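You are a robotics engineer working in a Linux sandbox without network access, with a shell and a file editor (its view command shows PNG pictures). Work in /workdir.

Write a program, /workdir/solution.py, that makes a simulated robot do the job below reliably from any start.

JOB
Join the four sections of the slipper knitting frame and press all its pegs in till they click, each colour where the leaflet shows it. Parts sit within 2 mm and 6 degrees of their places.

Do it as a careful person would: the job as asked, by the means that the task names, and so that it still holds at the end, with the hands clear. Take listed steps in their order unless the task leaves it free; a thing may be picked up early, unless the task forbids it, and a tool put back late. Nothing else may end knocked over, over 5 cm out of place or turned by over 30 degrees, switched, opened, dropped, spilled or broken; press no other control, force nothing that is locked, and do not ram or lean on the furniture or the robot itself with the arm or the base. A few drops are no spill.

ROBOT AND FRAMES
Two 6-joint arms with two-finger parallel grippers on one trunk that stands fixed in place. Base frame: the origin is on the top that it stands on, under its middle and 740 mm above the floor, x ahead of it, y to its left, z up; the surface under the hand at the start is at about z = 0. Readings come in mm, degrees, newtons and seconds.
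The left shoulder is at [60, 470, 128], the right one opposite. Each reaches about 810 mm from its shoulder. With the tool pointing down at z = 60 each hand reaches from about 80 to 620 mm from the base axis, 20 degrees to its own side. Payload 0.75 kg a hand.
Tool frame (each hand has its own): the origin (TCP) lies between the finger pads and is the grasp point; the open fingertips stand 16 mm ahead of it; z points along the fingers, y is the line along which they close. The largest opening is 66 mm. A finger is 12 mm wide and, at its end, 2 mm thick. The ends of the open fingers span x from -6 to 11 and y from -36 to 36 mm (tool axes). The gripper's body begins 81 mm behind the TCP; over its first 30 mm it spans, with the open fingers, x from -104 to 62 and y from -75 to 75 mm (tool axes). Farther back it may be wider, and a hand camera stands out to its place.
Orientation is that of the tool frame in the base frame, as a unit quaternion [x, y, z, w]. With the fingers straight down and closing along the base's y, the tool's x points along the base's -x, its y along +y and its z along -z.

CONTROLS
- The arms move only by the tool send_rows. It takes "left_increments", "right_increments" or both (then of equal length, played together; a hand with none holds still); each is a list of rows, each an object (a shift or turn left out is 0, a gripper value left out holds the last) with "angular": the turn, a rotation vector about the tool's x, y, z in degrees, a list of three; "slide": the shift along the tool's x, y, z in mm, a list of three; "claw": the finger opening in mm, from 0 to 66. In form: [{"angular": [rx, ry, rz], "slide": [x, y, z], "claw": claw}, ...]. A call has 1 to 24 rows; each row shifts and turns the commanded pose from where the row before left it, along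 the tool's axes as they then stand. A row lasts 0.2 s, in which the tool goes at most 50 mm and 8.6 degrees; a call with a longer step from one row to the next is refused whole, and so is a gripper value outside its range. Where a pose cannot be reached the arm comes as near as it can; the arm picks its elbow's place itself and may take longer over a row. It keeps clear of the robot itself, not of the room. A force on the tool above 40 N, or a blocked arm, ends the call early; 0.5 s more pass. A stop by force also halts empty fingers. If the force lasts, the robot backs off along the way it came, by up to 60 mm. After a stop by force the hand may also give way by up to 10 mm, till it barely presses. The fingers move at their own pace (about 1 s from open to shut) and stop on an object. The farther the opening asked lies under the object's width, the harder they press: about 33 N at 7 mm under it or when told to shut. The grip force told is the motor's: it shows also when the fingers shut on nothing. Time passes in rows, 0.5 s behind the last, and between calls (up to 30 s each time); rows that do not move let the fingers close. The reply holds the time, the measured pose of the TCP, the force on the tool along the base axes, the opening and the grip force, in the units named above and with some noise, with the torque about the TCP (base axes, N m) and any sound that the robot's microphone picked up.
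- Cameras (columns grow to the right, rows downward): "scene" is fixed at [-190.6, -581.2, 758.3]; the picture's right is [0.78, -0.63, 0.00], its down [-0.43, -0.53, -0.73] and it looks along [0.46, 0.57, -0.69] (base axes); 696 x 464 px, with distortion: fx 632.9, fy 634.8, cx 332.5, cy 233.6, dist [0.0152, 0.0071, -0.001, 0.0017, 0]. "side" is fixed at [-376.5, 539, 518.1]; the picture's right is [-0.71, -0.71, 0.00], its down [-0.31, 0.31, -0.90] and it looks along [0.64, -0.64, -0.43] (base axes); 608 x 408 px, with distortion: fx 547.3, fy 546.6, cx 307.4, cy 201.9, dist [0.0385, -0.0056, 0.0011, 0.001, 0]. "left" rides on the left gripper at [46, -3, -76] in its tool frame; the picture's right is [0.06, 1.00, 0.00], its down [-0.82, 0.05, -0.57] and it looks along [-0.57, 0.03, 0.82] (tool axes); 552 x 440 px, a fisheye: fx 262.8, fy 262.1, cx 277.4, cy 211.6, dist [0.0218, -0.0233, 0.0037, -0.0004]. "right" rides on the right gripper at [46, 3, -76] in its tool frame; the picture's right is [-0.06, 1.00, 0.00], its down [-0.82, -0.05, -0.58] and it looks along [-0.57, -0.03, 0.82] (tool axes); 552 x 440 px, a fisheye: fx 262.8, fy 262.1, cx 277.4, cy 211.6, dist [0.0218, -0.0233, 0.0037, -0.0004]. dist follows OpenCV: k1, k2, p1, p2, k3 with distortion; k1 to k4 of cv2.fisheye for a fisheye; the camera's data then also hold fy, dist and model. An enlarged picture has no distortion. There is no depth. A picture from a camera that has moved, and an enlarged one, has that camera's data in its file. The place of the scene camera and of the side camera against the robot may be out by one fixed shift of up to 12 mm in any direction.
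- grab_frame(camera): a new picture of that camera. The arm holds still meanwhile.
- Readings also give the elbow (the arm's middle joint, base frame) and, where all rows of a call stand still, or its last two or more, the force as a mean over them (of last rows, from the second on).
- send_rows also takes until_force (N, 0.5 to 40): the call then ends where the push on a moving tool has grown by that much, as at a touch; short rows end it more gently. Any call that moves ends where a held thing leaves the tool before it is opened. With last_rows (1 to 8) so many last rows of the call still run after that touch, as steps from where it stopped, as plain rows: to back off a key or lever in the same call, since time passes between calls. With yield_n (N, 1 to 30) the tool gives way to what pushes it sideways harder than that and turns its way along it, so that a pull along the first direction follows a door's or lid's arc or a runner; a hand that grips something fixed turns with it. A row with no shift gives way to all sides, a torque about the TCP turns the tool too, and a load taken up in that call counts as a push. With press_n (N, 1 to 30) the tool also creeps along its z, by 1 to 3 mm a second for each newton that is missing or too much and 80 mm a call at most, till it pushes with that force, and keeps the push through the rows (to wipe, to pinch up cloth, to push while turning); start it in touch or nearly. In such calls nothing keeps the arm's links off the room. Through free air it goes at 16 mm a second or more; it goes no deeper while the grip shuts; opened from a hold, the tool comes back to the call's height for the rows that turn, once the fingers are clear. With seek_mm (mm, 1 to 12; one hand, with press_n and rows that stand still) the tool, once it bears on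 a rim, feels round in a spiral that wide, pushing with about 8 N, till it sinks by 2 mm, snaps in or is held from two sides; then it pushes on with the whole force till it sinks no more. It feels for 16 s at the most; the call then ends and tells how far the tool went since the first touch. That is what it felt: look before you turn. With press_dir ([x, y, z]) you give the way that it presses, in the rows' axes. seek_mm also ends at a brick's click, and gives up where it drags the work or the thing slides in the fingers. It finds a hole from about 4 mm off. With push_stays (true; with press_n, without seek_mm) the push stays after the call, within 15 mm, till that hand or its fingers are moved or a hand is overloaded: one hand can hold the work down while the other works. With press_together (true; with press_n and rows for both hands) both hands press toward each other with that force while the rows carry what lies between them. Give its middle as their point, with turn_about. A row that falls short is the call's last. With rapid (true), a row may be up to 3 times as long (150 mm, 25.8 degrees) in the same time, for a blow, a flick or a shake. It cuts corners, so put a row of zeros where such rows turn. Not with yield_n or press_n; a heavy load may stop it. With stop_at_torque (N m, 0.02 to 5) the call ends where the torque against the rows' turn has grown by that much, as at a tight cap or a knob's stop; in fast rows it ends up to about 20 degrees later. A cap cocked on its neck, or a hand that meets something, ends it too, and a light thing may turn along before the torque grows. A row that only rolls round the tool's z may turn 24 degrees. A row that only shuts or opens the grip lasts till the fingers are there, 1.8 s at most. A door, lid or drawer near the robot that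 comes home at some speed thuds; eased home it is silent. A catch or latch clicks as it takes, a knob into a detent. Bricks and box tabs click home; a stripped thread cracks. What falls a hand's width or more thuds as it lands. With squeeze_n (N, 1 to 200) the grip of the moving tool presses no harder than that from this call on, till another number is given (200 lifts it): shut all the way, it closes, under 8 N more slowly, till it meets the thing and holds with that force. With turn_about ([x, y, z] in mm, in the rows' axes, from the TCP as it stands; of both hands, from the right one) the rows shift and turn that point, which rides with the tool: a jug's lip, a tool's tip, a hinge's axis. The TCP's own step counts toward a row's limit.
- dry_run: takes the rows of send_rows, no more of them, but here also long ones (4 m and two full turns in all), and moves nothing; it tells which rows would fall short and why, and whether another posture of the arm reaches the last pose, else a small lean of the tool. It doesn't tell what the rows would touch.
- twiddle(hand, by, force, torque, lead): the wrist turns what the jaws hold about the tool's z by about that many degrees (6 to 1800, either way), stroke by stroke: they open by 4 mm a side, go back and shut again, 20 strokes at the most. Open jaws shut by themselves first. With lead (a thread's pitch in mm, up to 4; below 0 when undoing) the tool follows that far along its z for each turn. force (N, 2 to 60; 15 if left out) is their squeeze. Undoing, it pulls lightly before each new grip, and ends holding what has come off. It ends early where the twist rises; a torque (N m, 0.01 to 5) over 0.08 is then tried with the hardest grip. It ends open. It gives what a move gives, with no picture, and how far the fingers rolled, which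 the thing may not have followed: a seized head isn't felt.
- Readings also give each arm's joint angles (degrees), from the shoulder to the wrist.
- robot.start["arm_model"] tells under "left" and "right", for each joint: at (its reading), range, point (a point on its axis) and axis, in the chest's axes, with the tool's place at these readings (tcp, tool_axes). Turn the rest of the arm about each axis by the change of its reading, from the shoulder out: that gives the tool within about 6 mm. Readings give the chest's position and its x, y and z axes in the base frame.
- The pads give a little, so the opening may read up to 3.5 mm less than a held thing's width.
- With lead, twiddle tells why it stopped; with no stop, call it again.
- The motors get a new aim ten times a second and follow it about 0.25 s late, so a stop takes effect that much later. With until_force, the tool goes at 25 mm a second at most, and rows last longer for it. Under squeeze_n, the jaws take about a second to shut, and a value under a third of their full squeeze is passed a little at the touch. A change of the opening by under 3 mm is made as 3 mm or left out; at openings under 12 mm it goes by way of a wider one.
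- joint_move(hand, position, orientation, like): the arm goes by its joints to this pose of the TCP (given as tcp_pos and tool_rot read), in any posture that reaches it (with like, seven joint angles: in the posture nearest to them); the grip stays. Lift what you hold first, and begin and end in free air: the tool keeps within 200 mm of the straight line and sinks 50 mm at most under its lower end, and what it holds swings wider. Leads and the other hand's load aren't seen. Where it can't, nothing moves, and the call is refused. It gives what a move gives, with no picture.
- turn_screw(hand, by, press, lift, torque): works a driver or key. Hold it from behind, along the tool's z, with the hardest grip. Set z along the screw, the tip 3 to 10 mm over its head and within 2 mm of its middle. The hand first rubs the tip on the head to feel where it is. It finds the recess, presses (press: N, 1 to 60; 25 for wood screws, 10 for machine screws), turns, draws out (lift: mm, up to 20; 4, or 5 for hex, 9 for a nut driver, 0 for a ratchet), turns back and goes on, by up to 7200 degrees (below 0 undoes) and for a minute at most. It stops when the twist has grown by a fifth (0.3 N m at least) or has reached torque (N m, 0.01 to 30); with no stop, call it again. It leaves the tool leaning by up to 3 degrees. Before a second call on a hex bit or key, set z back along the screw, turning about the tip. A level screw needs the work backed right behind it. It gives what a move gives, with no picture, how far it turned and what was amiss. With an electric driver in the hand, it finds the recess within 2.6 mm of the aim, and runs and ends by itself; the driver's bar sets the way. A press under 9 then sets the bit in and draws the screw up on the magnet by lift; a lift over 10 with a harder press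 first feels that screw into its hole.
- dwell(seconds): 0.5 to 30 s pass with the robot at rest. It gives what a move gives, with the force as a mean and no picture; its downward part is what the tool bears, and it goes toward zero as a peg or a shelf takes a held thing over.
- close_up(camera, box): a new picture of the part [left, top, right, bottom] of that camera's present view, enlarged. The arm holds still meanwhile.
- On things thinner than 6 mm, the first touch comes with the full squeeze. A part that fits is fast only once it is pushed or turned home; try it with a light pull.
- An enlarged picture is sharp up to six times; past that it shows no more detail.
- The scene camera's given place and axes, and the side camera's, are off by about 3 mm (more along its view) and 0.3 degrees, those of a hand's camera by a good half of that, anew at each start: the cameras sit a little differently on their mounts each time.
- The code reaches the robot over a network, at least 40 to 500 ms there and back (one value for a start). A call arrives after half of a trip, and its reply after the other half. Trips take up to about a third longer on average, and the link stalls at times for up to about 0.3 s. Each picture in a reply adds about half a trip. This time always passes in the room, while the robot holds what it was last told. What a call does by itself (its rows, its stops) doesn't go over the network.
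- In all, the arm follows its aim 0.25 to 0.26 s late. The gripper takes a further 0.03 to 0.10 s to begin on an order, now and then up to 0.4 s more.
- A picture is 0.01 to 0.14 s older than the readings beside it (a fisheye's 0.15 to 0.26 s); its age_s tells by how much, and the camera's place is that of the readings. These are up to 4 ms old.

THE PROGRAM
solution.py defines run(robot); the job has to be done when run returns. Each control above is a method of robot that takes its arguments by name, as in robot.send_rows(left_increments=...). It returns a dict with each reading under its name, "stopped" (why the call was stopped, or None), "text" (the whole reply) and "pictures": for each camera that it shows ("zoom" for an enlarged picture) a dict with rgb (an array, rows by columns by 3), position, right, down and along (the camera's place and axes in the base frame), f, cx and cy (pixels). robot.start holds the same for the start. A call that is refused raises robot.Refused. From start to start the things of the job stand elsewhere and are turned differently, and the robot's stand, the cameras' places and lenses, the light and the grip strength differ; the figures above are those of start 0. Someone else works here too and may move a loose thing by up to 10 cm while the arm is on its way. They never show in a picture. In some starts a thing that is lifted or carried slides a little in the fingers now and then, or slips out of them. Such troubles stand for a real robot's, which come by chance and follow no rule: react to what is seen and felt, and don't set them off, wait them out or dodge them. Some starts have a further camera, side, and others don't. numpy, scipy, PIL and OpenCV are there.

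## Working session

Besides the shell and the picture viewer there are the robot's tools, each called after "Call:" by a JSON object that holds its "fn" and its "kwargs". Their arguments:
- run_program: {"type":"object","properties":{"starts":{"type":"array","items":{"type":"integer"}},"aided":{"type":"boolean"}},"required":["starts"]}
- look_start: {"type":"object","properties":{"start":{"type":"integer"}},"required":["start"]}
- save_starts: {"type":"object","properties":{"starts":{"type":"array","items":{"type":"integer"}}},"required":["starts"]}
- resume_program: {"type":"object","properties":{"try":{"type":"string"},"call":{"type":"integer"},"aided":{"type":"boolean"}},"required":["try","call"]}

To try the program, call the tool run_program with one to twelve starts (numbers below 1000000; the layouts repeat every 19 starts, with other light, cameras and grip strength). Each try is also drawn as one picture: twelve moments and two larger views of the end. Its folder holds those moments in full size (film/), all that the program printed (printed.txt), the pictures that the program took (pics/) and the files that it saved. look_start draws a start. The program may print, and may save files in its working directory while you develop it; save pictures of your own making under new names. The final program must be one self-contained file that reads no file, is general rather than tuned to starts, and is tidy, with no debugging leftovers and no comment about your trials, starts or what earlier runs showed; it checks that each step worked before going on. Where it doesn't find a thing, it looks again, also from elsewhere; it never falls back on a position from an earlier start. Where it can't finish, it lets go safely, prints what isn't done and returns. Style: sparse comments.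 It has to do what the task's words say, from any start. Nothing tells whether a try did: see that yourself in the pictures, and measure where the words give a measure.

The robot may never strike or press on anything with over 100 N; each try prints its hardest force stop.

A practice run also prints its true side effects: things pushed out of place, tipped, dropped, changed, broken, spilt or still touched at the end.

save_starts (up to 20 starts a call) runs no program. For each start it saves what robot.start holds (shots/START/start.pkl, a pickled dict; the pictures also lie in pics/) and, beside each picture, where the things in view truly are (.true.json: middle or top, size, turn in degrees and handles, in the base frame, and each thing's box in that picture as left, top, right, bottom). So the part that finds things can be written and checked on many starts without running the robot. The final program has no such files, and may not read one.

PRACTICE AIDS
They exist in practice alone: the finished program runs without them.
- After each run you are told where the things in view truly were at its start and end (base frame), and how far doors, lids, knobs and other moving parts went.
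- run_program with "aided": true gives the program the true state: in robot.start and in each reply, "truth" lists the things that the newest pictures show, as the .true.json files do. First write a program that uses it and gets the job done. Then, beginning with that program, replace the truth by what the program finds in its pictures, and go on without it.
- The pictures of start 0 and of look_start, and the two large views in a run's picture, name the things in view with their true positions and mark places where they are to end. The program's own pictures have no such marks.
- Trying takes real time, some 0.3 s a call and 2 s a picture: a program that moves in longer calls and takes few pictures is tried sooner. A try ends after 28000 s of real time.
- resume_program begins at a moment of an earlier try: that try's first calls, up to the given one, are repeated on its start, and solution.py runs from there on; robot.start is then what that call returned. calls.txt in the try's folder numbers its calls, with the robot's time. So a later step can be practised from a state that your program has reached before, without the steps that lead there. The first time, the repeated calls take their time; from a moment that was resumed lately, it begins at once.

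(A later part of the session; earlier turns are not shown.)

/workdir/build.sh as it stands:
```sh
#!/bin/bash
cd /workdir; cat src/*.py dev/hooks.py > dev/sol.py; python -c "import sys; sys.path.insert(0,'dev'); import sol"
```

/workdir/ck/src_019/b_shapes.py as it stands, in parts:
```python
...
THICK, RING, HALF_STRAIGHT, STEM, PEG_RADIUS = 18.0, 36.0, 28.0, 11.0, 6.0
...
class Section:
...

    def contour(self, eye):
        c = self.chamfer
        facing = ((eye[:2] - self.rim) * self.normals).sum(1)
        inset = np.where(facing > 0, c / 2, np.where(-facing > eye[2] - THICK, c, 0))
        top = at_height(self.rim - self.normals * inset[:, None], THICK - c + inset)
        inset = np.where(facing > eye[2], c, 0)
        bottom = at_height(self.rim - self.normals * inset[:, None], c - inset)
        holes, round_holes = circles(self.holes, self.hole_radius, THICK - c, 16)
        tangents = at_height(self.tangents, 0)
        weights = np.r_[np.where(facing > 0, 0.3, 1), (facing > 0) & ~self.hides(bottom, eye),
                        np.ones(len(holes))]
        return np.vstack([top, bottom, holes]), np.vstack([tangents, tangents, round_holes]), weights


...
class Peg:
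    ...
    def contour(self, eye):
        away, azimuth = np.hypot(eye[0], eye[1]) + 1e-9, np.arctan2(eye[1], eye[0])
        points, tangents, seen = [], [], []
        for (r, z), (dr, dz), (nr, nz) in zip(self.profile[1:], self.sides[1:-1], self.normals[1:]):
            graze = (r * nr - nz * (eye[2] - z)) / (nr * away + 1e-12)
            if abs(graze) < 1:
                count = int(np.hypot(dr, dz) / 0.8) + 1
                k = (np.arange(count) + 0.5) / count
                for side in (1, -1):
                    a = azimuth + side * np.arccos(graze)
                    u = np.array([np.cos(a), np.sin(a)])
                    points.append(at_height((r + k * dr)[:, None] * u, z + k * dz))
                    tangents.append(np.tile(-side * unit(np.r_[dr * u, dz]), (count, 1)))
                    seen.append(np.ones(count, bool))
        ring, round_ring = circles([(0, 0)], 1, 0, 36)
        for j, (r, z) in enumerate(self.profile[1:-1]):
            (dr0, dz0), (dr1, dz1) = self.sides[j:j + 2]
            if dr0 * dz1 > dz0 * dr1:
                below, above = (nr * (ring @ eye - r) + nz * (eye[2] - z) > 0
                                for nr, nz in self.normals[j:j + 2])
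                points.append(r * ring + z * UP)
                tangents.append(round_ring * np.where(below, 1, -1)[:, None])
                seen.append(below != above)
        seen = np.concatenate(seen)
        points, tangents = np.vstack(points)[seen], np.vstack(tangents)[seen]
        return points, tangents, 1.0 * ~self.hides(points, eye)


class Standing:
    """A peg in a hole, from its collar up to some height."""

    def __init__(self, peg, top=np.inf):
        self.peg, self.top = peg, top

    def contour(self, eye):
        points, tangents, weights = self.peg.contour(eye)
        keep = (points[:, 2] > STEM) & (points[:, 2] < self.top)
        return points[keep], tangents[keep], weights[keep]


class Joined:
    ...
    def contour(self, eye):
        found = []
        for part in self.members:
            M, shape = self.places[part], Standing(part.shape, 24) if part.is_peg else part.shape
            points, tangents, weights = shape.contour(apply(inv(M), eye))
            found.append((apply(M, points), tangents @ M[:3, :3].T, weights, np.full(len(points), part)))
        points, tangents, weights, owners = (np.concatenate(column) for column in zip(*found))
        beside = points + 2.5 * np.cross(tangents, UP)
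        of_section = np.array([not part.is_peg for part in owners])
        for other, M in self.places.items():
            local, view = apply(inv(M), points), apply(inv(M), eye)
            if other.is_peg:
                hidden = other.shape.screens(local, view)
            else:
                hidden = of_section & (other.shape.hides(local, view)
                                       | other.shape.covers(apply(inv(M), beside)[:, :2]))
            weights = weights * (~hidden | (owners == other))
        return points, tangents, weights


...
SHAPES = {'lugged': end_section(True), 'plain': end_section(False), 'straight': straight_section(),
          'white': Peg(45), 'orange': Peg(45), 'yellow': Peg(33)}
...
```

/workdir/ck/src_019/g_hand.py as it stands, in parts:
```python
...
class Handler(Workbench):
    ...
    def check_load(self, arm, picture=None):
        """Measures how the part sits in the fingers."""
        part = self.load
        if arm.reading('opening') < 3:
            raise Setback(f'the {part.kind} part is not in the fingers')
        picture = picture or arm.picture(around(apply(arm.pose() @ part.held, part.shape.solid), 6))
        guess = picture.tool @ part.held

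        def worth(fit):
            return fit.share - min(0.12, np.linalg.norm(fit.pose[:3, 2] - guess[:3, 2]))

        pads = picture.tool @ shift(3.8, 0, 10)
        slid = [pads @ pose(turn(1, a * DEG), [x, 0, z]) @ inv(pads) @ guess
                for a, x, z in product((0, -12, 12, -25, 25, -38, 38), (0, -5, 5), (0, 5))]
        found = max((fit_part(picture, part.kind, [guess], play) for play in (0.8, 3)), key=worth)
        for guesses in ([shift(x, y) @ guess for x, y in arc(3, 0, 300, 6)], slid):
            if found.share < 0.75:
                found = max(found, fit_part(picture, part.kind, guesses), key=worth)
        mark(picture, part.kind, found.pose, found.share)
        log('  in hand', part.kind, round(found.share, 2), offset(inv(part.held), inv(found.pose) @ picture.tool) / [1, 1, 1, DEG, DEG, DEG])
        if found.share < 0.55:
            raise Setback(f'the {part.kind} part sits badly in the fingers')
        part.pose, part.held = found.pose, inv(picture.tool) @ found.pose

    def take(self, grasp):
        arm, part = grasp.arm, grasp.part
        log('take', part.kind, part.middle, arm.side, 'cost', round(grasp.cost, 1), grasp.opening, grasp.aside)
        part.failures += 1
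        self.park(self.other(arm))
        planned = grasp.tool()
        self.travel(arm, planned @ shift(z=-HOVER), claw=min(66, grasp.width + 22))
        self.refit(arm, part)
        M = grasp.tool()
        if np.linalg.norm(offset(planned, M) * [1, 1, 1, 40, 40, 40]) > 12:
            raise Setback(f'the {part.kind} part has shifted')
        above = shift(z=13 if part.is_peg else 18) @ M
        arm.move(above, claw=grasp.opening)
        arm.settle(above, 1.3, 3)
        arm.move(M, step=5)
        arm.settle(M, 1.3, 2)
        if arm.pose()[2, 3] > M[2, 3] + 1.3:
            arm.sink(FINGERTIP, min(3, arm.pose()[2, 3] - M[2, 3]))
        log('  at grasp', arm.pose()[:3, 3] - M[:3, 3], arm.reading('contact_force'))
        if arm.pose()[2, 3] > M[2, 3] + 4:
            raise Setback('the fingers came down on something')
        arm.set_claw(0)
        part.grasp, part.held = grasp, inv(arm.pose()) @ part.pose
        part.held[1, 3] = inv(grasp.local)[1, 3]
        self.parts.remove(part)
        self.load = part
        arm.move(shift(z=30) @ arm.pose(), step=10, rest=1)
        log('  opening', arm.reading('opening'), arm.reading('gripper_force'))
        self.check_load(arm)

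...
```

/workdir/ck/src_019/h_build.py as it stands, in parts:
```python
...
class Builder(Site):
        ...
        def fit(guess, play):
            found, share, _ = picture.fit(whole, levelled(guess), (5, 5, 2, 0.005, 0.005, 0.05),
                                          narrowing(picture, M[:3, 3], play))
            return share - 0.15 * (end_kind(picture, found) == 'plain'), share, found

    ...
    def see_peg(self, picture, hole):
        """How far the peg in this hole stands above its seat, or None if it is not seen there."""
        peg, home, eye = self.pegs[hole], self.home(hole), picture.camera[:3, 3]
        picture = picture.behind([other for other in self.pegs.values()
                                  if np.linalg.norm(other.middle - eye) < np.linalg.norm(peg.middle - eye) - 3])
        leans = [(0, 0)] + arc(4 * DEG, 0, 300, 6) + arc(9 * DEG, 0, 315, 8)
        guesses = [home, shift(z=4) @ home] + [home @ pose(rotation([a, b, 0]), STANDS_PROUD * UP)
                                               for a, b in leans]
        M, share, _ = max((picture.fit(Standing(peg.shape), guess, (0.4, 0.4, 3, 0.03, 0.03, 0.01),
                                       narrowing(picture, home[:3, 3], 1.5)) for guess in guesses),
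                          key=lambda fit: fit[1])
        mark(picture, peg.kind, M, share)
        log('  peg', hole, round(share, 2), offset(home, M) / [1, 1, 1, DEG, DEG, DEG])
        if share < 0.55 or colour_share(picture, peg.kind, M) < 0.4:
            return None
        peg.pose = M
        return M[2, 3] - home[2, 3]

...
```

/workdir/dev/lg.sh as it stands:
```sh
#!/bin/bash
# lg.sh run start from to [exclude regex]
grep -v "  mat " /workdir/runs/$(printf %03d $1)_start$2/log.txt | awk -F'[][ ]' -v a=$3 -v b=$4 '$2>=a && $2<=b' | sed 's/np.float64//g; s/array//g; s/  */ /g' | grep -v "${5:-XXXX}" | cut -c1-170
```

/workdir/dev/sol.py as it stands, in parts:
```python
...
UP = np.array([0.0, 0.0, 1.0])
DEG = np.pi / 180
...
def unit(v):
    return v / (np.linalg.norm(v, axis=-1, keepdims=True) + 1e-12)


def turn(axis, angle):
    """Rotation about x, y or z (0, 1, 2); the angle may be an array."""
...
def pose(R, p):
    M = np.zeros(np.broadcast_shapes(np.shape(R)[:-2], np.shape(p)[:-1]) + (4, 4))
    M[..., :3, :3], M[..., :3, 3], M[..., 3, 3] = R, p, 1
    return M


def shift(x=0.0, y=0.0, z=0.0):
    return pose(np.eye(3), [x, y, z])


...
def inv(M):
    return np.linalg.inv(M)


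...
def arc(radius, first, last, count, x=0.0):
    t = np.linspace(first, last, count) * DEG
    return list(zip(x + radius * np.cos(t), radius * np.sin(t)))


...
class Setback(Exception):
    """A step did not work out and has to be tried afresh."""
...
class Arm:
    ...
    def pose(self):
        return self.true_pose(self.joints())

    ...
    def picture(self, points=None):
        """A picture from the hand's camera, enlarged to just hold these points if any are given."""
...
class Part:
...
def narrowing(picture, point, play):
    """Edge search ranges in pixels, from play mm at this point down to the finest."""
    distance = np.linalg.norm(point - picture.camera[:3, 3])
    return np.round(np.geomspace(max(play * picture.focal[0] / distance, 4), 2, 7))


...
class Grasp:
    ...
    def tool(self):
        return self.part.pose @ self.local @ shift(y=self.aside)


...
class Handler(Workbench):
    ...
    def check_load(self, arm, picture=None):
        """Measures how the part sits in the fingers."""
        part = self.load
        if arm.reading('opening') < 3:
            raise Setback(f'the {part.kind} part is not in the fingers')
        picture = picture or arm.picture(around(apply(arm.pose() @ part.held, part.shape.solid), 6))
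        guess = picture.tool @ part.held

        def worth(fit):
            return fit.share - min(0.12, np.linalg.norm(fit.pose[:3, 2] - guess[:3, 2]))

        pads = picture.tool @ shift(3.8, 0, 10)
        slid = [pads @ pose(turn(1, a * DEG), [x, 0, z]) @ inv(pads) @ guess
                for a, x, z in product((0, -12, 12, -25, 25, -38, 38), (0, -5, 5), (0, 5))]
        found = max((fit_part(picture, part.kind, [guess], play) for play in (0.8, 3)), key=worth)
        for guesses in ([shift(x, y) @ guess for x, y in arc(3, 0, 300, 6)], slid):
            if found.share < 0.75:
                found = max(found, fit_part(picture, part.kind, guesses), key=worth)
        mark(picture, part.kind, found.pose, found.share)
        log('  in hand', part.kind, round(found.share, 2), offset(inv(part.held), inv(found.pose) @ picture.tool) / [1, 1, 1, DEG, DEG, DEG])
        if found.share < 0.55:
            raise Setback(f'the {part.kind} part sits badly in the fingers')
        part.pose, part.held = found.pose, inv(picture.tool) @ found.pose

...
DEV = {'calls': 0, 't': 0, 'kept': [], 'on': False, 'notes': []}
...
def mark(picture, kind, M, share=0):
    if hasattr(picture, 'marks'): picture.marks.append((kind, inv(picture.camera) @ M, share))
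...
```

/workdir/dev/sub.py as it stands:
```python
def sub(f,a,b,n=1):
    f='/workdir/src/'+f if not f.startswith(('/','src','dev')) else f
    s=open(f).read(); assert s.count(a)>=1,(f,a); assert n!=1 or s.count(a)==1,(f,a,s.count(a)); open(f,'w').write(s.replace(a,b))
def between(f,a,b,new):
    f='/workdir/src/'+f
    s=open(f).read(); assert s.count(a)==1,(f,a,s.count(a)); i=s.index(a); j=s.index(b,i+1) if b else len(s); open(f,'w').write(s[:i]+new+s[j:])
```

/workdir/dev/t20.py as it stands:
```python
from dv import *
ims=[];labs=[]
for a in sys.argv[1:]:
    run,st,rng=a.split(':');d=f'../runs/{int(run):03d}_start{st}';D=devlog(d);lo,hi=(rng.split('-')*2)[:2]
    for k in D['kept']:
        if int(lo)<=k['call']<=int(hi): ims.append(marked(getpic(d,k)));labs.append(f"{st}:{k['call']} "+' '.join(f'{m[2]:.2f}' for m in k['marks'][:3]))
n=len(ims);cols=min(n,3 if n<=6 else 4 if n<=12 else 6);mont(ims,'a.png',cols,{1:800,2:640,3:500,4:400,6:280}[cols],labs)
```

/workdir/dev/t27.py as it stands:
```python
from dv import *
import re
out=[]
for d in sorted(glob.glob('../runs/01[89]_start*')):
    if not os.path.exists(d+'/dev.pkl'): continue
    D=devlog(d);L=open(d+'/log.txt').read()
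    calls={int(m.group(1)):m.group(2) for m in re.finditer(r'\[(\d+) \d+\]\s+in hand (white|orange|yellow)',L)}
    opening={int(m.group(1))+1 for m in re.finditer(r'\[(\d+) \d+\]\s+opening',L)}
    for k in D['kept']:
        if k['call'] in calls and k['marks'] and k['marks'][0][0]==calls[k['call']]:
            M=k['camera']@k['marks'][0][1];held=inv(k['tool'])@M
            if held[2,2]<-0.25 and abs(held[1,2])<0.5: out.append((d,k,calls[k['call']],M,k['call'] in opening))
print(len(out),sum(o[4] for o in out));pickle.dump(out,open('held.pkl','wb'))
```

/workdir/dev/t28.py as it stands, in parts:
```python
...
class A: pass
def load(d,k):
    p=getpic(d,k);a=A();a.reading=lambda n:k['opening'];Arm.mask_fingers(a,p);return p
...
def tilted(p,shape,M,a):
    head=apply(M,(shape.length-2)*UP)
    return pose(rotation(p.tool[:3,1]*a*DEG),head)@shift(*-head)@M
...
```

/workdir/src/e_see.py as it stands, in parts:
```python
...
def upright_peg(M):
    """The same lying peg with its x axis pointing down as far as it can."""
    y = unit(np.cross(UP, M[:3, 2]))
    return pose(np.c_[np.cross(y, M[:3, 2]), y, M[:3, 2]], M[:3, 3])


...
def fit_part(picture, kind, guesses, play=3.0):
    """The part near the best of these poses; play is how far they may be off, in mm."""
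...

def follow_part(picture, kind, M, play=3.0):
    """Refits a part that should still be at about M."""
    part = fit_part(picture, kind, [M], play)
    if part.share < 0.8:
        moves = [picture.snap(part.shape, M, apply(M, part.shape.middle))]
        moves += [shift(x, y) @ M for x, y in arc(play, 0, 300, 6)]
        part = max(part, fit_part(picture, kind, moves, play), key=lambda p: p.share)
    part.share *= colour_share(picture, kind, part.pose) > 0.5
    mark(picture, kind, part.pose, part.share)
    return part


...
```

View /workdir/v/a.png

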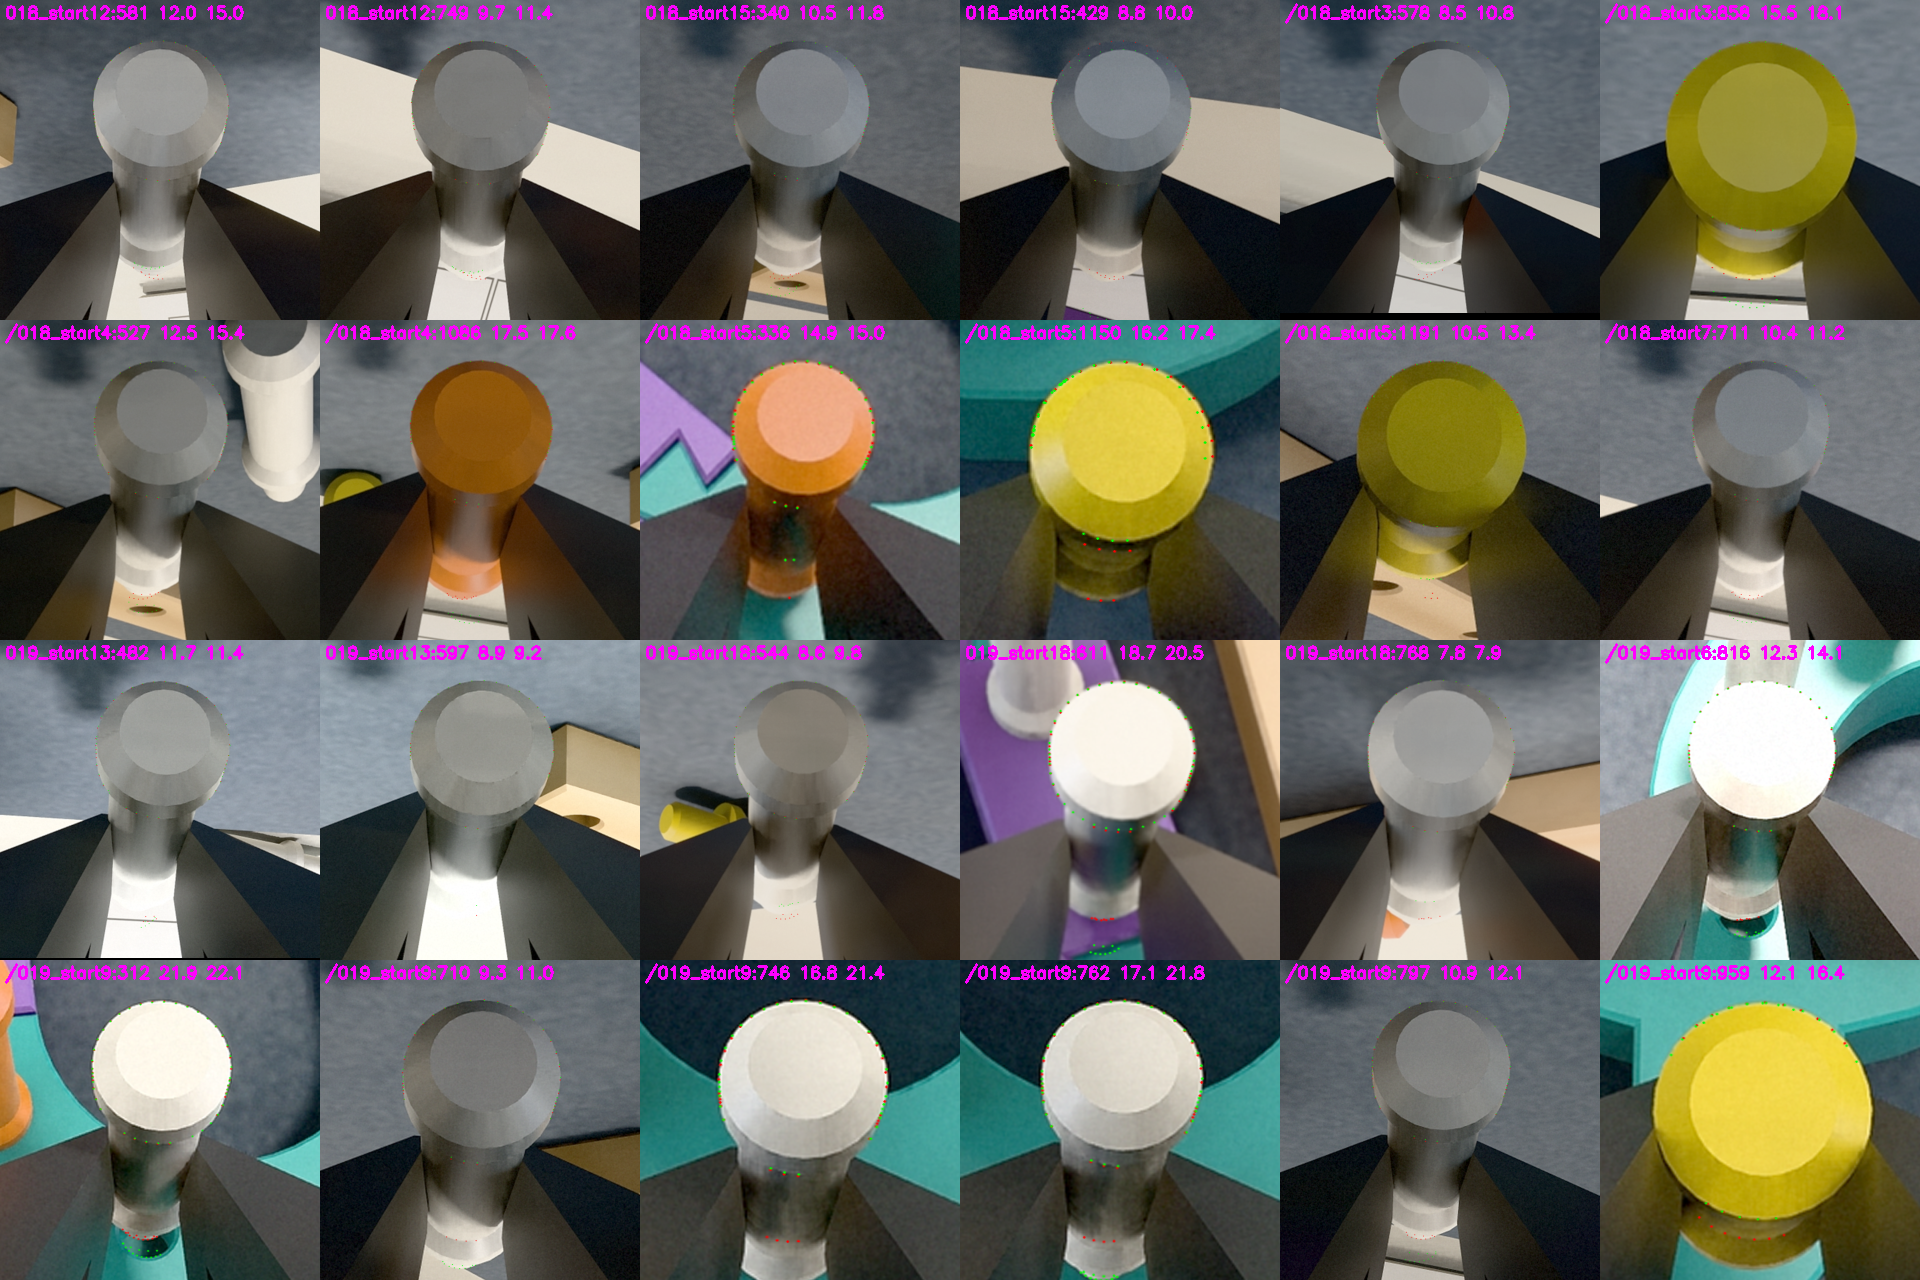

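```bash
cd /workdir; cat > /tmp/e.py <<'E'
from sub import *
sub('src/b_shapes.py','''    def contour(self, eye):
        away, azimuth''','''    def contour(self, eye, creases=False):
        away, azimuth''')
sub('src/b_shapes.py','''                seen.append(below != above)''','''                seen.append(below | above if creases else below != above)''')
sub('src/b_shapes.py','''class Standing:
    """A peg in a hole, from its collar up to some height."""

    def __init__(self, peg, top=np.inf):
        self.peg, self.top = peg, top

    def contour(self, eye):
        points, tangents, weights = self.peg.contour(eye)
        keep = (points[:, 2] > STEM) & (points[:, 2] < self.top)
''','''class Stretch:
    """A peg between two heights; its creases show only from close by."""

    def __init__(self, peg, low=STEM, high=np.inf, creases=False):
        self.peg, self.low, self.high, self.creases = peg, low, high, creases

    def contour(self, eye):
        points, tangents, weights = self.peg.contour(eye, self.creases)
        keep = (points[:, 2] > self.low) & (points[:, 2] < self.high)
''')
sub('src/b_shapes.py','Standing(part.shape, 24)','Stretch(part.shape, high=24)')
sub('src/h_build.py','Standing(peg.shape)','Stretch(peg.shape)')
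E
PYTHONPATH=dev python /tmp/e.py; ./build.sh; cd dev; cat > t30.py <<'E'
from t28 import *
res=[];t=time.time();rng=np.random.default_rng(0)
for n,(d,k,kind,M,first) in enumerate(data):
    if not first and n%6: continue
    p=load(d,k);s=SHAPES[kind];H=Stretch(s,s.length-6,creases=True);row=[]
    for a in (0,10,-10):
        G=tilted(p,s,M,a)
        class Head:
            def contour(self,eye):
                P,T,W=H.contour(eye+s.length*UP);return P-s.length*UP,T,W
        F,share,_=p.fit(Head(),G@shift(z=s.length),(3,3,3,.3,.3,.01),narrowing(p,M[:3,3],1.0));F=F@shift(z=-s.length)
        row.append(np.r_[p.tool[:3,:3].T@(F-M)[:3,3],share])
    res.append((n,first,kind,np.array(row)))
print(time.time()-t)
for first in (1,0):
  for kind in ('white','orange','yellow'):
    R=np.array([r[3] for r in res if r[1]==first and r[2]==kind]);e=R[:,:,:3]@unit(np.array([1,0,1.]))
    print(first,kind,len(R),'x: pct',np.percentile(R[:,0,0],[2,10,50,90,98]),'y',np.percentile(R[:,0,1],[2,10,50,90,98]),'z',np.percentile(R[:,0,2],[2,10,50,90,98]),'share',np.percentile(R[:,0,3],[2,10,50]),'conv',(np.linalg.norm(R[:,1:,:3]-R[:,:1,:3],axis=2)<1).mean().round(2))
E
python t30.py
```

```text
20.935102939605713
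1 white 106 x: pct [-0.89 -0.65 -0.11  0.08  0.37] y [-1.03 -0.33 -0.02  0.26  1.2 ] z [-0.83 -0.72 -0.08  0.14  0.66] share [0.8  0.84 0.89] conv 1.0
1 orange 53 x: pct [-0.6  -0.12 -0.01  0.09  0.28] y [-0.36 -0.22 -0.02  0.11  0.23] z [-0.78 -0.21 -0.06  0.09  0.32] share [0.03 0.85 0.9 ] conv 0.96
1 yellow 21 x: pct [-3.51 -0.22 -0.03  3.56  4.31] y [-2.09 -1.26 -0.01  0.49  0.87] z [-2.73 -1.1  -0.06  0.87  3.06] share [0.23 0.44 0.92] conv 0.71
0 white 72 x: pct [-4.24 -0.51 -0.07  0.07  0.17] y [-0.62 -0.47 -0.02  0.13  0.28] z [-4.04 -0.69 -0.1   0.08  0.16] share [0.56 0.65 0.73] conv 1.0
0 orange 39 x: pct [-0.39 -0.07  0.07  0.32  0.49] y [-0.65 -0.47 -0.05  0.15  0.32] z [-0.35 -0.09  0.1   0.35  0.54] share [0.77 0.78 0.87] conv 1.0
0 yellow 19 x: pct [-5.5  -4.65  0.    1.79  1.99] y [-0.44 -0.23 -0.09  0.36  0.36] z [-3.69 -2.44 -0.56  0.19  2.  ] share [0.55 0.77 0.88] conv 0.87
```

```bash
cd /workdir; cat > /tmp/e.py <<'E'
from sub import *
sub('src/e_see.py','''def follow_part(''','''def fit_held(picture, kind, guess, play):
    """A part in the fingers. Of a peg seen end on, the creases on its head tell best how it leans."""
    shape = SHAPES[kind]
    if not isinstance(shape, Peg):
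        return fit_part(picture, kind, [guess], play)
    M, spread = guess, (5, 5, 5, 0.2, 0.2, 0.01)
    if unit(picture.camera[:3, 3] - M[:3, 3]) @ M[:3, 2] > 0.7:
        head = Stretch(shape, shape.length - 6, creases=True)
        M, play = picture.fit(head, M, spread, narrowing(picture, M[:3, 3], 1.5 * play))[0], 0.4
    M, share, _ = picture.fit(Stretch(shape, -1, creases=True), M, spread, narrowing(picture, M[:3, 3], play))
    return Part(kind, upright_peg(M) if M[2, 2] < 0.7 else M, share)


def follow_part(''')
E
PYTHONPATH=dev python /tmp/e.py; ./build.sh; cd dev; sed -i 's/if held\[2,2\]<-0.25 and abs(held\[1,2\])<0.5: out/out/' t27.py; python t27.py; cat > t30.py <<'E'
from t28 import *
res=[];t=time.time();rng=np.random.default_rng(0)
for n,(d,k,kind,M,first) in enumerate(data):
    if not first and n%6: continue
    p=load(d,k);s=SHAPES[kind];row=[];pads=p.tool@shift(3.8,0,10)
    for a,x,z,play in [(0,0,0,.8),(0,0,0,3),(8,1,0,.8),(8,1,0,3),(-15,-2,2,3),(20,3,0,3)]:
        G=pads@pose(turn(1,a*DEG),[x,0,z])@inv(pads)@M
        f=fit_held(p,kind,G,play)
        row.append(np.r_[p.tool[:3,:3].T@(f.pose-M)[:3,3],f.share])
    res.append((n,first,kind,np.array(row),unit(p.camera[:3,3]-M[:3,3])@M[:3,2]>0.7))
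print(time.time()-t);pickle.dump(res,open('held_res2.pkl','wb'))
for end in (1,0):
 for first in (1,0):
  for kind in ('white','orange','yellow'):
    R=np.array([r[3] for r in res if r[1]==first and r[2]==kind and r[4]==end])
    if not len(R): continue
    B=R[np.arange(len(R)),R[:,:,3].argmax(1)];good=np.linalg.norm(R[:,:,:3]-B[:,None,:3],axis=2)<1
    print(end,first,kind,len(R),'d',np.percentile(np.linalg.norm(B[:,:3],axis=1),[50,90,98]),'share',np.percentile(B[:,3],[0,5,50]),'conv',good.mean(0),'bad shares',np.percentile(np.r_[0,R[:,:,3][~good]],[50,90,100]))
E
python t30.py
```

```text
1234 297
82.10887455940247
1 1 white 107 d [0.16 1.08 1.88] share [0.73 0.79 0.85] conv [1.   1.   0.04 0.94 0.21 0.  ] bad shares [0.21 0.32 0.38]
1 1 orange 51 d [0.07 0.56 0.94] share [0.81 0.82 0.89] conv [1.   1.   0.06 0.98 0.02 0.  ] bad shares [0.27 0.34 0.39]
1 1 yellow 20 d [1.31 4.59 5.98] share [0.28 0.78 0.93] conv [0.8  0.9  0.65 0.9  0.1  0.2 ] bad shares [0.33 0.54 0.65]
1 0 white 80 d [0.09 1.03 6.14] share [0.56 0.64 0.74] conv [1.   1.   0.04 0.93 0.06 0.  ] bad shares [0.37 0.47 0.59]
1 0 orange 40 d [0.18 0.54 0.77] share [0.73 0.74 0.85] conv [1.   1.   0.07 1.   0.   0.  ] bad shares [0.37 0.46 0.52]
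1 0 yellow 21 d [3.13 4.65 9.  ] share [0.73 0.77 0.86] conv [0.81 0.9  0.71 0.71 0.38 0.14] bad shares [0.44 0.82 0.96]
0 1 white 66 d [0.11 0.55 1.23] share [0.46 0.71 0.81] conv [0.97 1.   0.62 0.91 0.67 0.14] bad shares [0.38 0.46 0.6 ]
0 1 orange 37 d [0.19 0.58 1.09] share [0.68 0.71 0.83] conv [1.   1.   0.7  1.   0.68 0.32] bad shares [0.34 0.46 0.58]
0 1 yellow 16 d [0.1  0.37 0.4 ] share [0.71 0.73 0.77] conv [1.   1.   0.69 0.94 0.88 0.88] bad shares [0.36 0.51 0.53]
0 0 white 14 d [0.14 0.55 0.94] share [0.71 0.73 0.78] conv [1.   1.   0.57 0.86 0.64 0.29] bad shares [0.34 0.52 0.59]
0 0 orange 7 d [0.21 0.27 0.27] share [0.7  0.71 0.78] conv [1.   1.   0.86 1.   0.86 0.29] bad shares [0.36 0.42 0.47]
```

```bash
cd /workdir; cat > /tmp/e.py <<'E'
from sub import *
between('src/e_see.py','def fit_held(','def follow_part(','''def fit_held(picture, kind, guess, play):
    """A part in the fingers. Of a peg seen end on, the creases on its head tell best how it leans."""
    part = fit_part(picture, kind, [guess], play)
    if not part.is_peg:
        return part
    M, stretches = part.pose, [(-1, 0.4)]
    if unit(picture.camera[:3, 3] - M[:3, 3]) @ M[:3, 2] > 0.7:
        stretches.insert(0, (part.shape.length - 6, 1.2))
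    for low, play in stretches:
        M, share, _ = picture.fit(Stretch(part.shape, low, creases=True), M, (5, 5, 5, 0.2, 0.2, 0.01),
                                  narrowing(picture, M[:3, 3], play))
    return Part(kind, M, share)


''')
E
cat dev/sub.py; PYTHONPATH=dev python /tmp/e.py; ./build.sh; cd dev; python t30.py
```

```text
def sub(f,a,b,n=1):
    f='/workdir/src/'+f if not f.startswith(('/','src','dev')) else f
    s=open(f).read(); assert s.count(a)>=1,(f,a); assert n!=1 or s.count(a)==1,(f,a,s.count(a)); open(f,'w').write(s.replace(a,b))
def between(f,a,b,new):
    f='/workdir/src/'+f
    s=open(f).read(); assert s.count(a)==1,(f,a,s.count(a)); i=s.index(a); j=s.index(b,i+1) if b else len(s); open(f,'w').write(s[:i]+new+s[j:])
84.09587454795837
1 1 white 107 d [0.16 1.08 1.88] share [0.73 0.79 0.85] conv [1.   1.   0.04 0.94 0.21 0.  ] bad shares [0.21 0.32 0.38]
1 1 orange 51 d [0.07 0.56 0.94] share [0.81 0.82 0.89] conv [1.   1.   0.06 0.98 0.02 0.  ] bad shares [0.27 0.34 0.39]
1 1 yellow 20 d [1.31 4.59 5.98] share [0.28 0.78 0.93] conv [0.8  0.9  0.65 0.9  0.1  0.2 ] bad shares [0.33 0.54 0.65]
1 0 white 80 d [0.09 1.03 6.14] share [0.56 0.64 0.74] conv [1.   1.   0.04 0.93 0.06 0.  ] bad shares [0.37 0.47 0.59]
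1 0 orange 40 d [0.18 0.54 0.77] share [0.73 0.74 0.85] conv [1.   1.   0.07 1.   0.   0.  ] bad shares [0.37 0.46 0.52]
1 0 yellow 21 d [3.13 4.65 9.  ] share [0.73 0.77 0.86] conv [0.81 0.9  0.71 0.71 0.38 0.14] bad shares [0.44 0.82 0.96]
0 1 white 66 d [0.11 0.55 1.23] share [0.46 0.71 0.81] conv [0.97 1.   0.62 0.91 0.67 0.14] bad shares [0.38 0.46 0.6 ]
0 1 orange 37 d [0.19 0.58 1.09] share [0.68 0.71 0.83] conv [1.   1.   0.7  1.   0.68 0.32] bad shares [0.34 0.46 0.58]
0 1 yellow 16 d [0.1  0.37 0.4 ] share [0.71 0.73 0.77] conv [1.   1.   0.69 0.94 0.88 0.88] bad shares [0.36 0.51 0.53]
0 0 white 14 d [0.14 0.55 0.94] share [0.71 0.73 0.78] conv [1.   1.   0.57 0.86 0.64 0.29] bad shares [0.34 0.52 0.59]
0 0 orange 7 d [0.21 0.27 0.27] share [0.7  0.71 0.78] conv [1.   1.   0.86 1.   0.86 0.29] bad shares [0.36 0.42 0.47]Traceback (most recent call last):
  File "/tmp/e.py", line 2, in <module>
    between('src/e_see.py','def fit_held(','def follow_part(','''def fit_held(picture, kind, guess, play):
    ~~~~~~~^^^^^^^^^^^^^^^^^^^^^^^^^^^^^^^^^^^^^^^^^^^^^^^^^^^^^^^^^^^^^^^^^^^^^^^^^^^^^^^^^^^^^^^^^^^^^^^
        """A part in the fingers. Of a peg seen end on, the creases on its head tell best how it leans."""
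        ^^^^^^^^^^^^^^^^^^^^^^^^^^^^^^^^^^^^^^^^^^^^^^^^^^^^^^^^^^^^^^^^^^^^^^^^^^^^^^^^^^^^^^^^^^^^^^^^^^
    ...<11 lines>...
    
    
    ''')
    ^^^^
  File "/workdir/dev/sub.py", line 6, in between
    s=open(f).read(); assert s.count(a)==1,(f,a,s.count(a)); i=s.index(a); j=s.index(b,i+1) if b else len(s); open(f,'w').write(s[:i]+new+s[j:])
      ~~~~^^^
FileNotFoundError: [Errno 2] No such file or directory: '/workdir/src/src/e_see.py'
```

```bash
cd /workdir; sed -i "s#    f='/workdir/src/'+f\$#    f='/workdir/src/'+f.replace('src/','')#" dev/sub.py; PYTHONPATH=dev python /tmp/e.py; ./build.sh; cd dev; python t30.py
```

```text
109.31133818626404
1 1 white 107 d [0.16 1.09 1.87] share [0.72 0.8  0.86] conv [1.   0.92 0.04 0.48 0.34 0.  ] bad shares [0.24 0.31 0.42]
1 1 orange 51 d [0.08 0.56 0.94] share [0.81 0.82 0.88] conv [1.   1.   0.06 1.   0.18 0.04] bad shares [0.25 0.34 0.43]
1 1 yellow 20 d [1.31 4.59 5.98] share [0.43 0.54 0.92] conv [0.85 0.95 0.85 0.95 0.05 0.1 ] bad shares [0.36 0.54 0.68]
1 0 white 80 d [0.09 1.03 6.14] share [0.57 0.64 0.74] conv [1.   1.   0.64 0.95 0.09 0.03] bad shares [0.4  0.49 0.65]
1 0 orange 40 d [0.17 0.51 0.74] share [0.72 0.75 0.85] conv [1.   1.   0.3  1.   0.17 0.05] bad shares [0.38 0.48 0.53]
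1 0 yellow 21 d [3.12 5.04 8.98] share [0.73 0.77 0.86] conv [0.81 0.86 0.86 0.76 0.33 0.14] bad shares [0.42 0.71 0.96]
0 1 white 66 d [0.09 0.48 0.87] share [0.53 0.68 0.8 ] conv [0.98 1.   0.33 0.76 0.11 0.03] bad shares [0.37 0.47 0.58]
0 1 orange 37 d [0.18 0.45 1.12] share [0.66 0.71 0.82] conv [1.   1.   0.49 0.92 0.19 0.03] bad shares [0.36 0.46 0.69]
0 1 yellow 16 d [0.12 0.35 0.4 ] share [0.69 0.7  0.77] conv [1.   1.   0.62 1.   0.25 0.12] bad shares [0.35 0.42 0.51]
0 0 white 14 d [0.15 0.55 0.93] share [0.72 0.73 0.78] conv [1.   1.   0.21 0.86 0.14 0.  ] bad shares [0.36 0.5  0.6 ]
0 0 orange 7 d [0.21 0.26 0.26] share [0.69 0.71 0.79] conv [1.   1.   0.29 0.86 0.   0.  ] bad shares [0.37 0.46 0.56]
```

```bash
cd /workdir; cat > /tmp/e.py <<'E'
from sub import *
between('e_see.py','def fit_held(','def follow_part(','''def fit_held(picture, kind, guess, play):
    """A part in the fingers. Of a peg seen end on, the creases on its head tell best how it leans."""
    shape = SHAPES[kind]
    if not isinstance(shape, Peg):
        return fit_part(picture, kind, [guess], play)
    end_on = unit(picture.camera[:3, 3] - guess[:3, 3]) @ guess[:3, 2] > 0.7
    M = guess
    for low, play in [(shape.length - 6, 1.5 * play), (-1, 0.4)] if end_on else [(-1, play)]:
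        M, share, _ = picture.fit(Stretch(shape, low, creases=True), M, (5, 5, 5, 0.2, 0.2, 0.01),
                                  narrowing(picture, M[:3, 3], play))
    return Part(kind, upright_peg(M) if M[2, 2] < 0.7 else M, share)


''')
between('g_hand.py','        guess = picture.tool @ part.held\n','        mark(picture, part.kind, found.pose, found.share)','''        guess, pads = picture.tool @ part.held, picture.tool @ shift(3.8, 0, 10)
        slid = [pads @ pose(turn(1, a * DEG), [x, 0, z]) @ inv(pads) @ guess
                for a, x, z in product((0, -12, 12, -25, 25, -38, 38), (0, -5, 5), (0, 5))]

        def worth(fit):
            return fit.share - min(0.08, 0.5 * np.linalg.norm(fit.pose[:3, 2] - guess[:3, 2]))

        found = max((fit_held(picture, part.kind, guess, play) for play in (0.8, 3)), key=worth)
        for guesses in ([shift(x, y) @ guess for x, y in arc(3, 0, 300, 6)], slid):
            if found.share < (0.66 if part.is_peg else 0.75):
                found = max([found] + [fit_held(picture, part.kind, M, 3) for M in guesses], key=worth)
''')
sub('g_hand.py','''        if found.share < 0.55:
            raise Setback(f'the {part.kind} part sits''','''        if found.share < (0.47 if part.is_peg else 0.55):
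            raise Setback(f'the {part.kind} part sits''')
E
PYTHONPATH=dev python /tmp/e.py; ./build.sh; cd dev; cat > t31.py <<'E'
from t28 import *
import sol,io
sol.DEV['out']=io.StringIO()
res=[];t=time.time();rng=np.random.default_rng(0)
class J: pass
for n,(d,k,kind,M,first) in enumerate(data):
    if n%(3 if kind=='yellow' else 19): continue
    p=load(d,k);s=SHAPES[kind];row=[];pads=p.tool@shift(3.8,0,10);arm=A();arm.reading=lambda n:8
    for a,x,z in [(0,0,0),(8,1,0),(-15,-2,2),(20,3,0)]:
        G=pads@pose(turn(1,a*DEG),[x,0,z])@inv(pads)@M
        j=J();j.load=Part(kind,G);j.load.held=inv(p.tool)@G
        try: Handler.check_load(j,arm,p);ok=1
        except Setback: ok=0
        sh=float(sol.DEV['out'].getvalue().split('\n')[-2].split(kind)[1].split()[0])
        row.append(np.r_[p.tool[:3,:3].T@(j.load.pose-M)[:3,3],sh])
    row=np.array(row);e=np.linalg.norm(row[:,:3]-row[0,:3],axis=1)
    res.append(e)
    if e.max()>1.2 or row[:,3].min()<0.6: print(d[-11:],k['call'],kind,first,np.linalg.norm(row[0,:3]).round(1),e,row[:,3])
print(len(res),time.time()-t,(np.array(res)<1.2).mean(0))
E
timeout 570 python t31.py
```

```text
018_start12 477 white False 7.9 [0.   7.91 2.14 7.89] [0.77 0.66 0.79 0.66]
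018_start12 920 yellow False 3.1 [0.   0.01 0.04 3.5 ] [0.84 0.82 0.82 0.8 ]
/018_start3 868 yellow False 3.6 [0.   0.05 0.14 3.91] [0.88 0.88 0.9  0.77]
/018_start4 495 orange False 0.1 [0.   0.01 0.01 1.33] [0.83 0.82 0.82 0.81]
/018_start5 854 yellow False 7.2 [0.   2.9  0.02 7.9 ] [0.92 0.82 0.92 0.68]
/018_start5 934 yellow False 10.2 [ 0.   10.36  0.09  0.1 ] [0.84 0.68 0.86 0.86]
/018_start5 1088 yellow True 0.1 [0.   5.07 0.03 2.91] [0.83 0.53 0.83 0.51]
/018_start5 1147 yellow False 0.2 [ 0.    0.02  0.02 10.58] [0.93 0.93 0.93 0.71]
019_start17 726 white True 4.3 [0.   5.89 4.78 8.9 ] [0.82 0.5  0.51 0.48]
/019_start9 493 white False 0.0 [0.   0.01 0.   4.08] [0.75 0.75 0.75 0.71]
/019_start9 959 yellow False 4.7 [0.   0.01 0.03 3.76] [0.84 0.84 0.84 0.67]
/019_start9 969 yellow False 4.6 [0.   0.01 0.03 3.72] [0.82 0.82 0.82 0.74]
/019_start9 1054 yellow False 4.1 [0.   0.13 0.15 5.64] [1.   1.   1.   0.75]
/019_start9 1062 yellow False 4.0 [0.   1.18 0.02 1.2 ] [1.   0.94 1.   0.94]
/019_start9 1071 yellow False 4.0 [0.   0.29 1.01 5.72] [1.   1.   0.96 0.74]
/019_start9 1091 yellow False 4.0 [0.   0.12 2.62 5.81] [1.   1.   0.94 0.75]
108 151.25994086265564 [1.   0.95 0.97 0.86]
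```

```bash
cd /workdir; cat > /tmp/e.py <<'E'
from sub import *
sub('g_hand.py','if found.share < (0.66 if part.is_peg else 0.75):','if found.share < min(0.78, part.share - 0.05):')
sub('g_hand.py','''        part.pose, part.held = found.pose, inv(picture.tool) @ found.pose
''','''        part.pose, part.held, part.share = found.pose, inv(picture.tool) @ found.pose, found.share
''')
sub('g_hand.py','''        part.grasp, part.held = grasp, inv(arm.pose()) @ part.pose
''','''        part.grasp, part.held, part.share = grasp, inv(arm.pose()) @ part.pose, 1.0
''')
E
PYTHONPATH=dev python /tmp/e.py; ./build.sh; cd dev; ./lg.sh 19 18 805 1062 'frame \| lugged \| plain \| straight \|in hand\|miss' | cut -c1-130; python t20.py 19:18:814-816 19:18:826-830 19:18:882-902 19:18:960-962
```

```text
[805 1422] spin 130 12.4
[814 1437] entered? 0 [2.01 0.86 0.71] -0.7 [ 0.52 -1.08 -0.35] [-0.9 3.8 4.8]
[820 1446] entered? 0 [1.09 0.62 0.86] -0.9 [ 1.21 -0.35 0.33] [-0.2 2.3 2.9]
[830 1460] entered? 0 [1.56 0.08 1.14] -1.1 [ 0.29 -0.08 0.63] [-0.6 2.3 4.6]
[836 1467] entered? 0 [0.76 1.03 0.51] -0.5 [ 1.07 -0.31 0.28] [0.2 1.3 5. ]
[841 1473] entered? 0 [0.96 0.43 0.02] -0.0 [ 0.5 -0.36 0.3 ] [-1.1 1.1 4.5]
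[843 1475] entered? 8 [ 0.86 0.35 -0.22] 0.2 [ 0.71 -0.28 0.09] [ 0.9 1.7 13.8]
[845 1477] entered? 5 [ 0.86 0.39 -0.3 ] 0.3 [ 0.75 -0.25 0.1 ] [ 0.9 0.5 19.2]
[851 1484] entered? 0 [0.83 0.83 0.1 ] -0.1 [ 0.33 -0.92 0.18] [ 0.6 -3.8 4.3]
[853 1488] entered? 8 [ 0.47 0.62 -0.1 ] 0.1 [ 0.76 -0.55 0.04] [ 1. -2. 12.5]
[855 1492] entered? 5 [ 0. 1.14 -0.23] 0.2 [ 1.19 -0.52 0.11] [ 0.9 0.3 16.3]
[856 1494] SETBACK the orange part would not go in
[862 1508] down [-0.07 -1. 0.04] [-0.3 -1.2 -0.3]
[866 1512] refit orange [((0.86), (0.2), ([ 0.37, -2.06, 0.26]))]
[869 1519] joined [([ 0.27, 0.18, 0.06, 0.08, 0.28, -0.58]), ([-0.03, 0.23, 0.26, -0.39, 0.23, -0.13]), ([-0.76, -0.76, 0.02, 0.14
[869 1519] STEP fit_peg ((3, 3),)
[869 1519] take orange [ 0.33 -75.08 14.26] left cost 2.0 26.2 0
[869 1519] tight route -9.656144058875725 14
[871 1530] refit orange [((0.88), (0.3), ([ 0.45, -0.17, 0.03]))]
[877 1538] at grasp [0.08 0.37 0.58] [-0.5 3.1 0.4]
[879 1541] opening 7.7 33.3
[880 1541] spin 140 12.7
[898 1569] SETBACK stopped in row 3 (left hand): the force on the tool passed its limit at 40 N (the readings are from after the s
[904 1583] down [0.58 0.34 0.05] [-0.6 1. 1.1]
[908 1587] refit orange [((0.93), (0.4), ([0.32, 0.88, 0.41]))]
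[911 1593] joined [([-0.05, -0.14, 0.07, 0.09, 0.28, 0.21]), ([-0.04, 0.19, 0.27, -0.4 , 0.22, 0.2 ]), ([-0.67, 0.06, 0.01, 0.15, 
[911 1593] STEP fit_peg ((3, 3),)
[911 1593] take orange [ 0.92 -70.78 14.41] left cost 2.1 26.2 0
[911 1593] tight route -8.384116132111288 14
[913 1604] refit orange [((0.87), (0.6), ([0.17, 0.02, 0.17]))]
[916 1608] at grasp [0.28 0.19 0.8 ] [-1.2 3.3 0.9]
[918 1611] opening 7.7 32.7
[919 1611] spin 140 15.8
[935 1636] entered? 0 [ 1.96 -0.43 7.08] -7.1 [ 0.24 -0.55 -0.38] [-4.8 4.9 29.9]
[946 1650] entered? 0 [ 1.92 -0.27 5.5 ] -5.5 [-0.09 -0.08 0.34] [-4.8 4.9 35.1]
[971 1683] entered? 0 [-1.13 1.25 1.59] -1.6 [ 0.55 -0.66 -0.18] [ 0. -1. 6.4]
[980 1696] entered? 0 [-0.06 0.86 1.43] -1.4 [-0.16 -0.88 -2.16] [-0.5 0.3 5. ]
[982 1698] entered? 8 [-0.13 0.89 0.95] -0.9 [ 0.19 -0.76 -2.23] [ 0.3 0.7 14.8]
[984 1700] entered? 5 [-0.24 0.8 0.86] -0.9 [ 0.36 -0.89 -2.52] [-0.7 2.5 19. ]
[992 1710] entered? 0 [3.44 0.96 6.44] -6.4 [ 0.19 -1.75 0.29] [-2.5 4.9 12.5]
[1006 1728] entered? 0 [0.65 0.63 4.39] -4.4 [0.52 0.36 0.52] [-1.8 3.1 16.5]
[1008 1730] entered? 8 [0.61 0.57 4.19] -4.2 [0.52 0.44 0.42] [-2.4 4.2 23.2]
[1010 1732] entered? 5 [0.52 0.61 4.11] -4.1 [0.52 0.48 0.41] [-1.7 4.6 29.8]
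[1011 1734] SETBACK the orange part would not go in
[1017 1748] down [-0.18 -0.99 0.69] [0. 1.6 0.4]
[1021 1752] refit orange [((0.9), (0.2), ([ 0. , -0.85, 0.22]))]
[1023 1755] joined [([-0.24, -0.24, 0.07, 0.09, 0.28, 0.35]), ([-0.09, 0.08, 0.28, -0.41, 0.22, 0.29]), ([-0.25, 0.18, 0. , 0.15, 
[1023 1755] STEP fit_peg ((3, 3),)
[1023 1755] take orange [-24.16 -61.82 14.22] left cost 1.0 26.2 0
[1025 1764] refit orange [((0.89), (0.2), ([-0.05, 0.14, 0.01]))]
[1030 1772] at grasp [ 0.32 1.09 -0.18] [ 0.9 2.6 -0.5]
[1032 1775] opening 7.7 33.4
[1033 1775] spin 0 18.7
[1042 1789] entered? 0 [ 0.82 -1.43 0.55] -0.6 [-0.68 0.32 -0.58] [-1.4 0. 4.1]
[1048 1796] entered? 0 [-0.21 0.27 -2.58] 2.6 [-0.53 1.34 -2.04] [-0.5 0.6 1.7]
[1050 1798] entered? 8 [-0.41 0.03 -4.32] 4.3 [-0.61 0.91 -2.17] [ 0.3 -2. 6.3]
[1056 1810] peg (3, 3) 0.89 [-0.28 -0.21 6.84 0.84 0.76 -0. ]
[1059 1818] push [-0.66 0.96 -2. ] [-1.6 2.3 8.4] None
[1060 1820] push [-0.57 0.53 -3.59] [-1.3 2. 16.1] None
[1061 1821] push [-0.79 0.75 -7.88] [-0.2 1.8 18.6] snap
[1062 1823] == checkpoint 
[1062 1823] STEP fit_peg ((0, 4),)
[1062 1823] take yellow [ -82.34 -275.71 13.77] right cost 1.6 26.2 0
```

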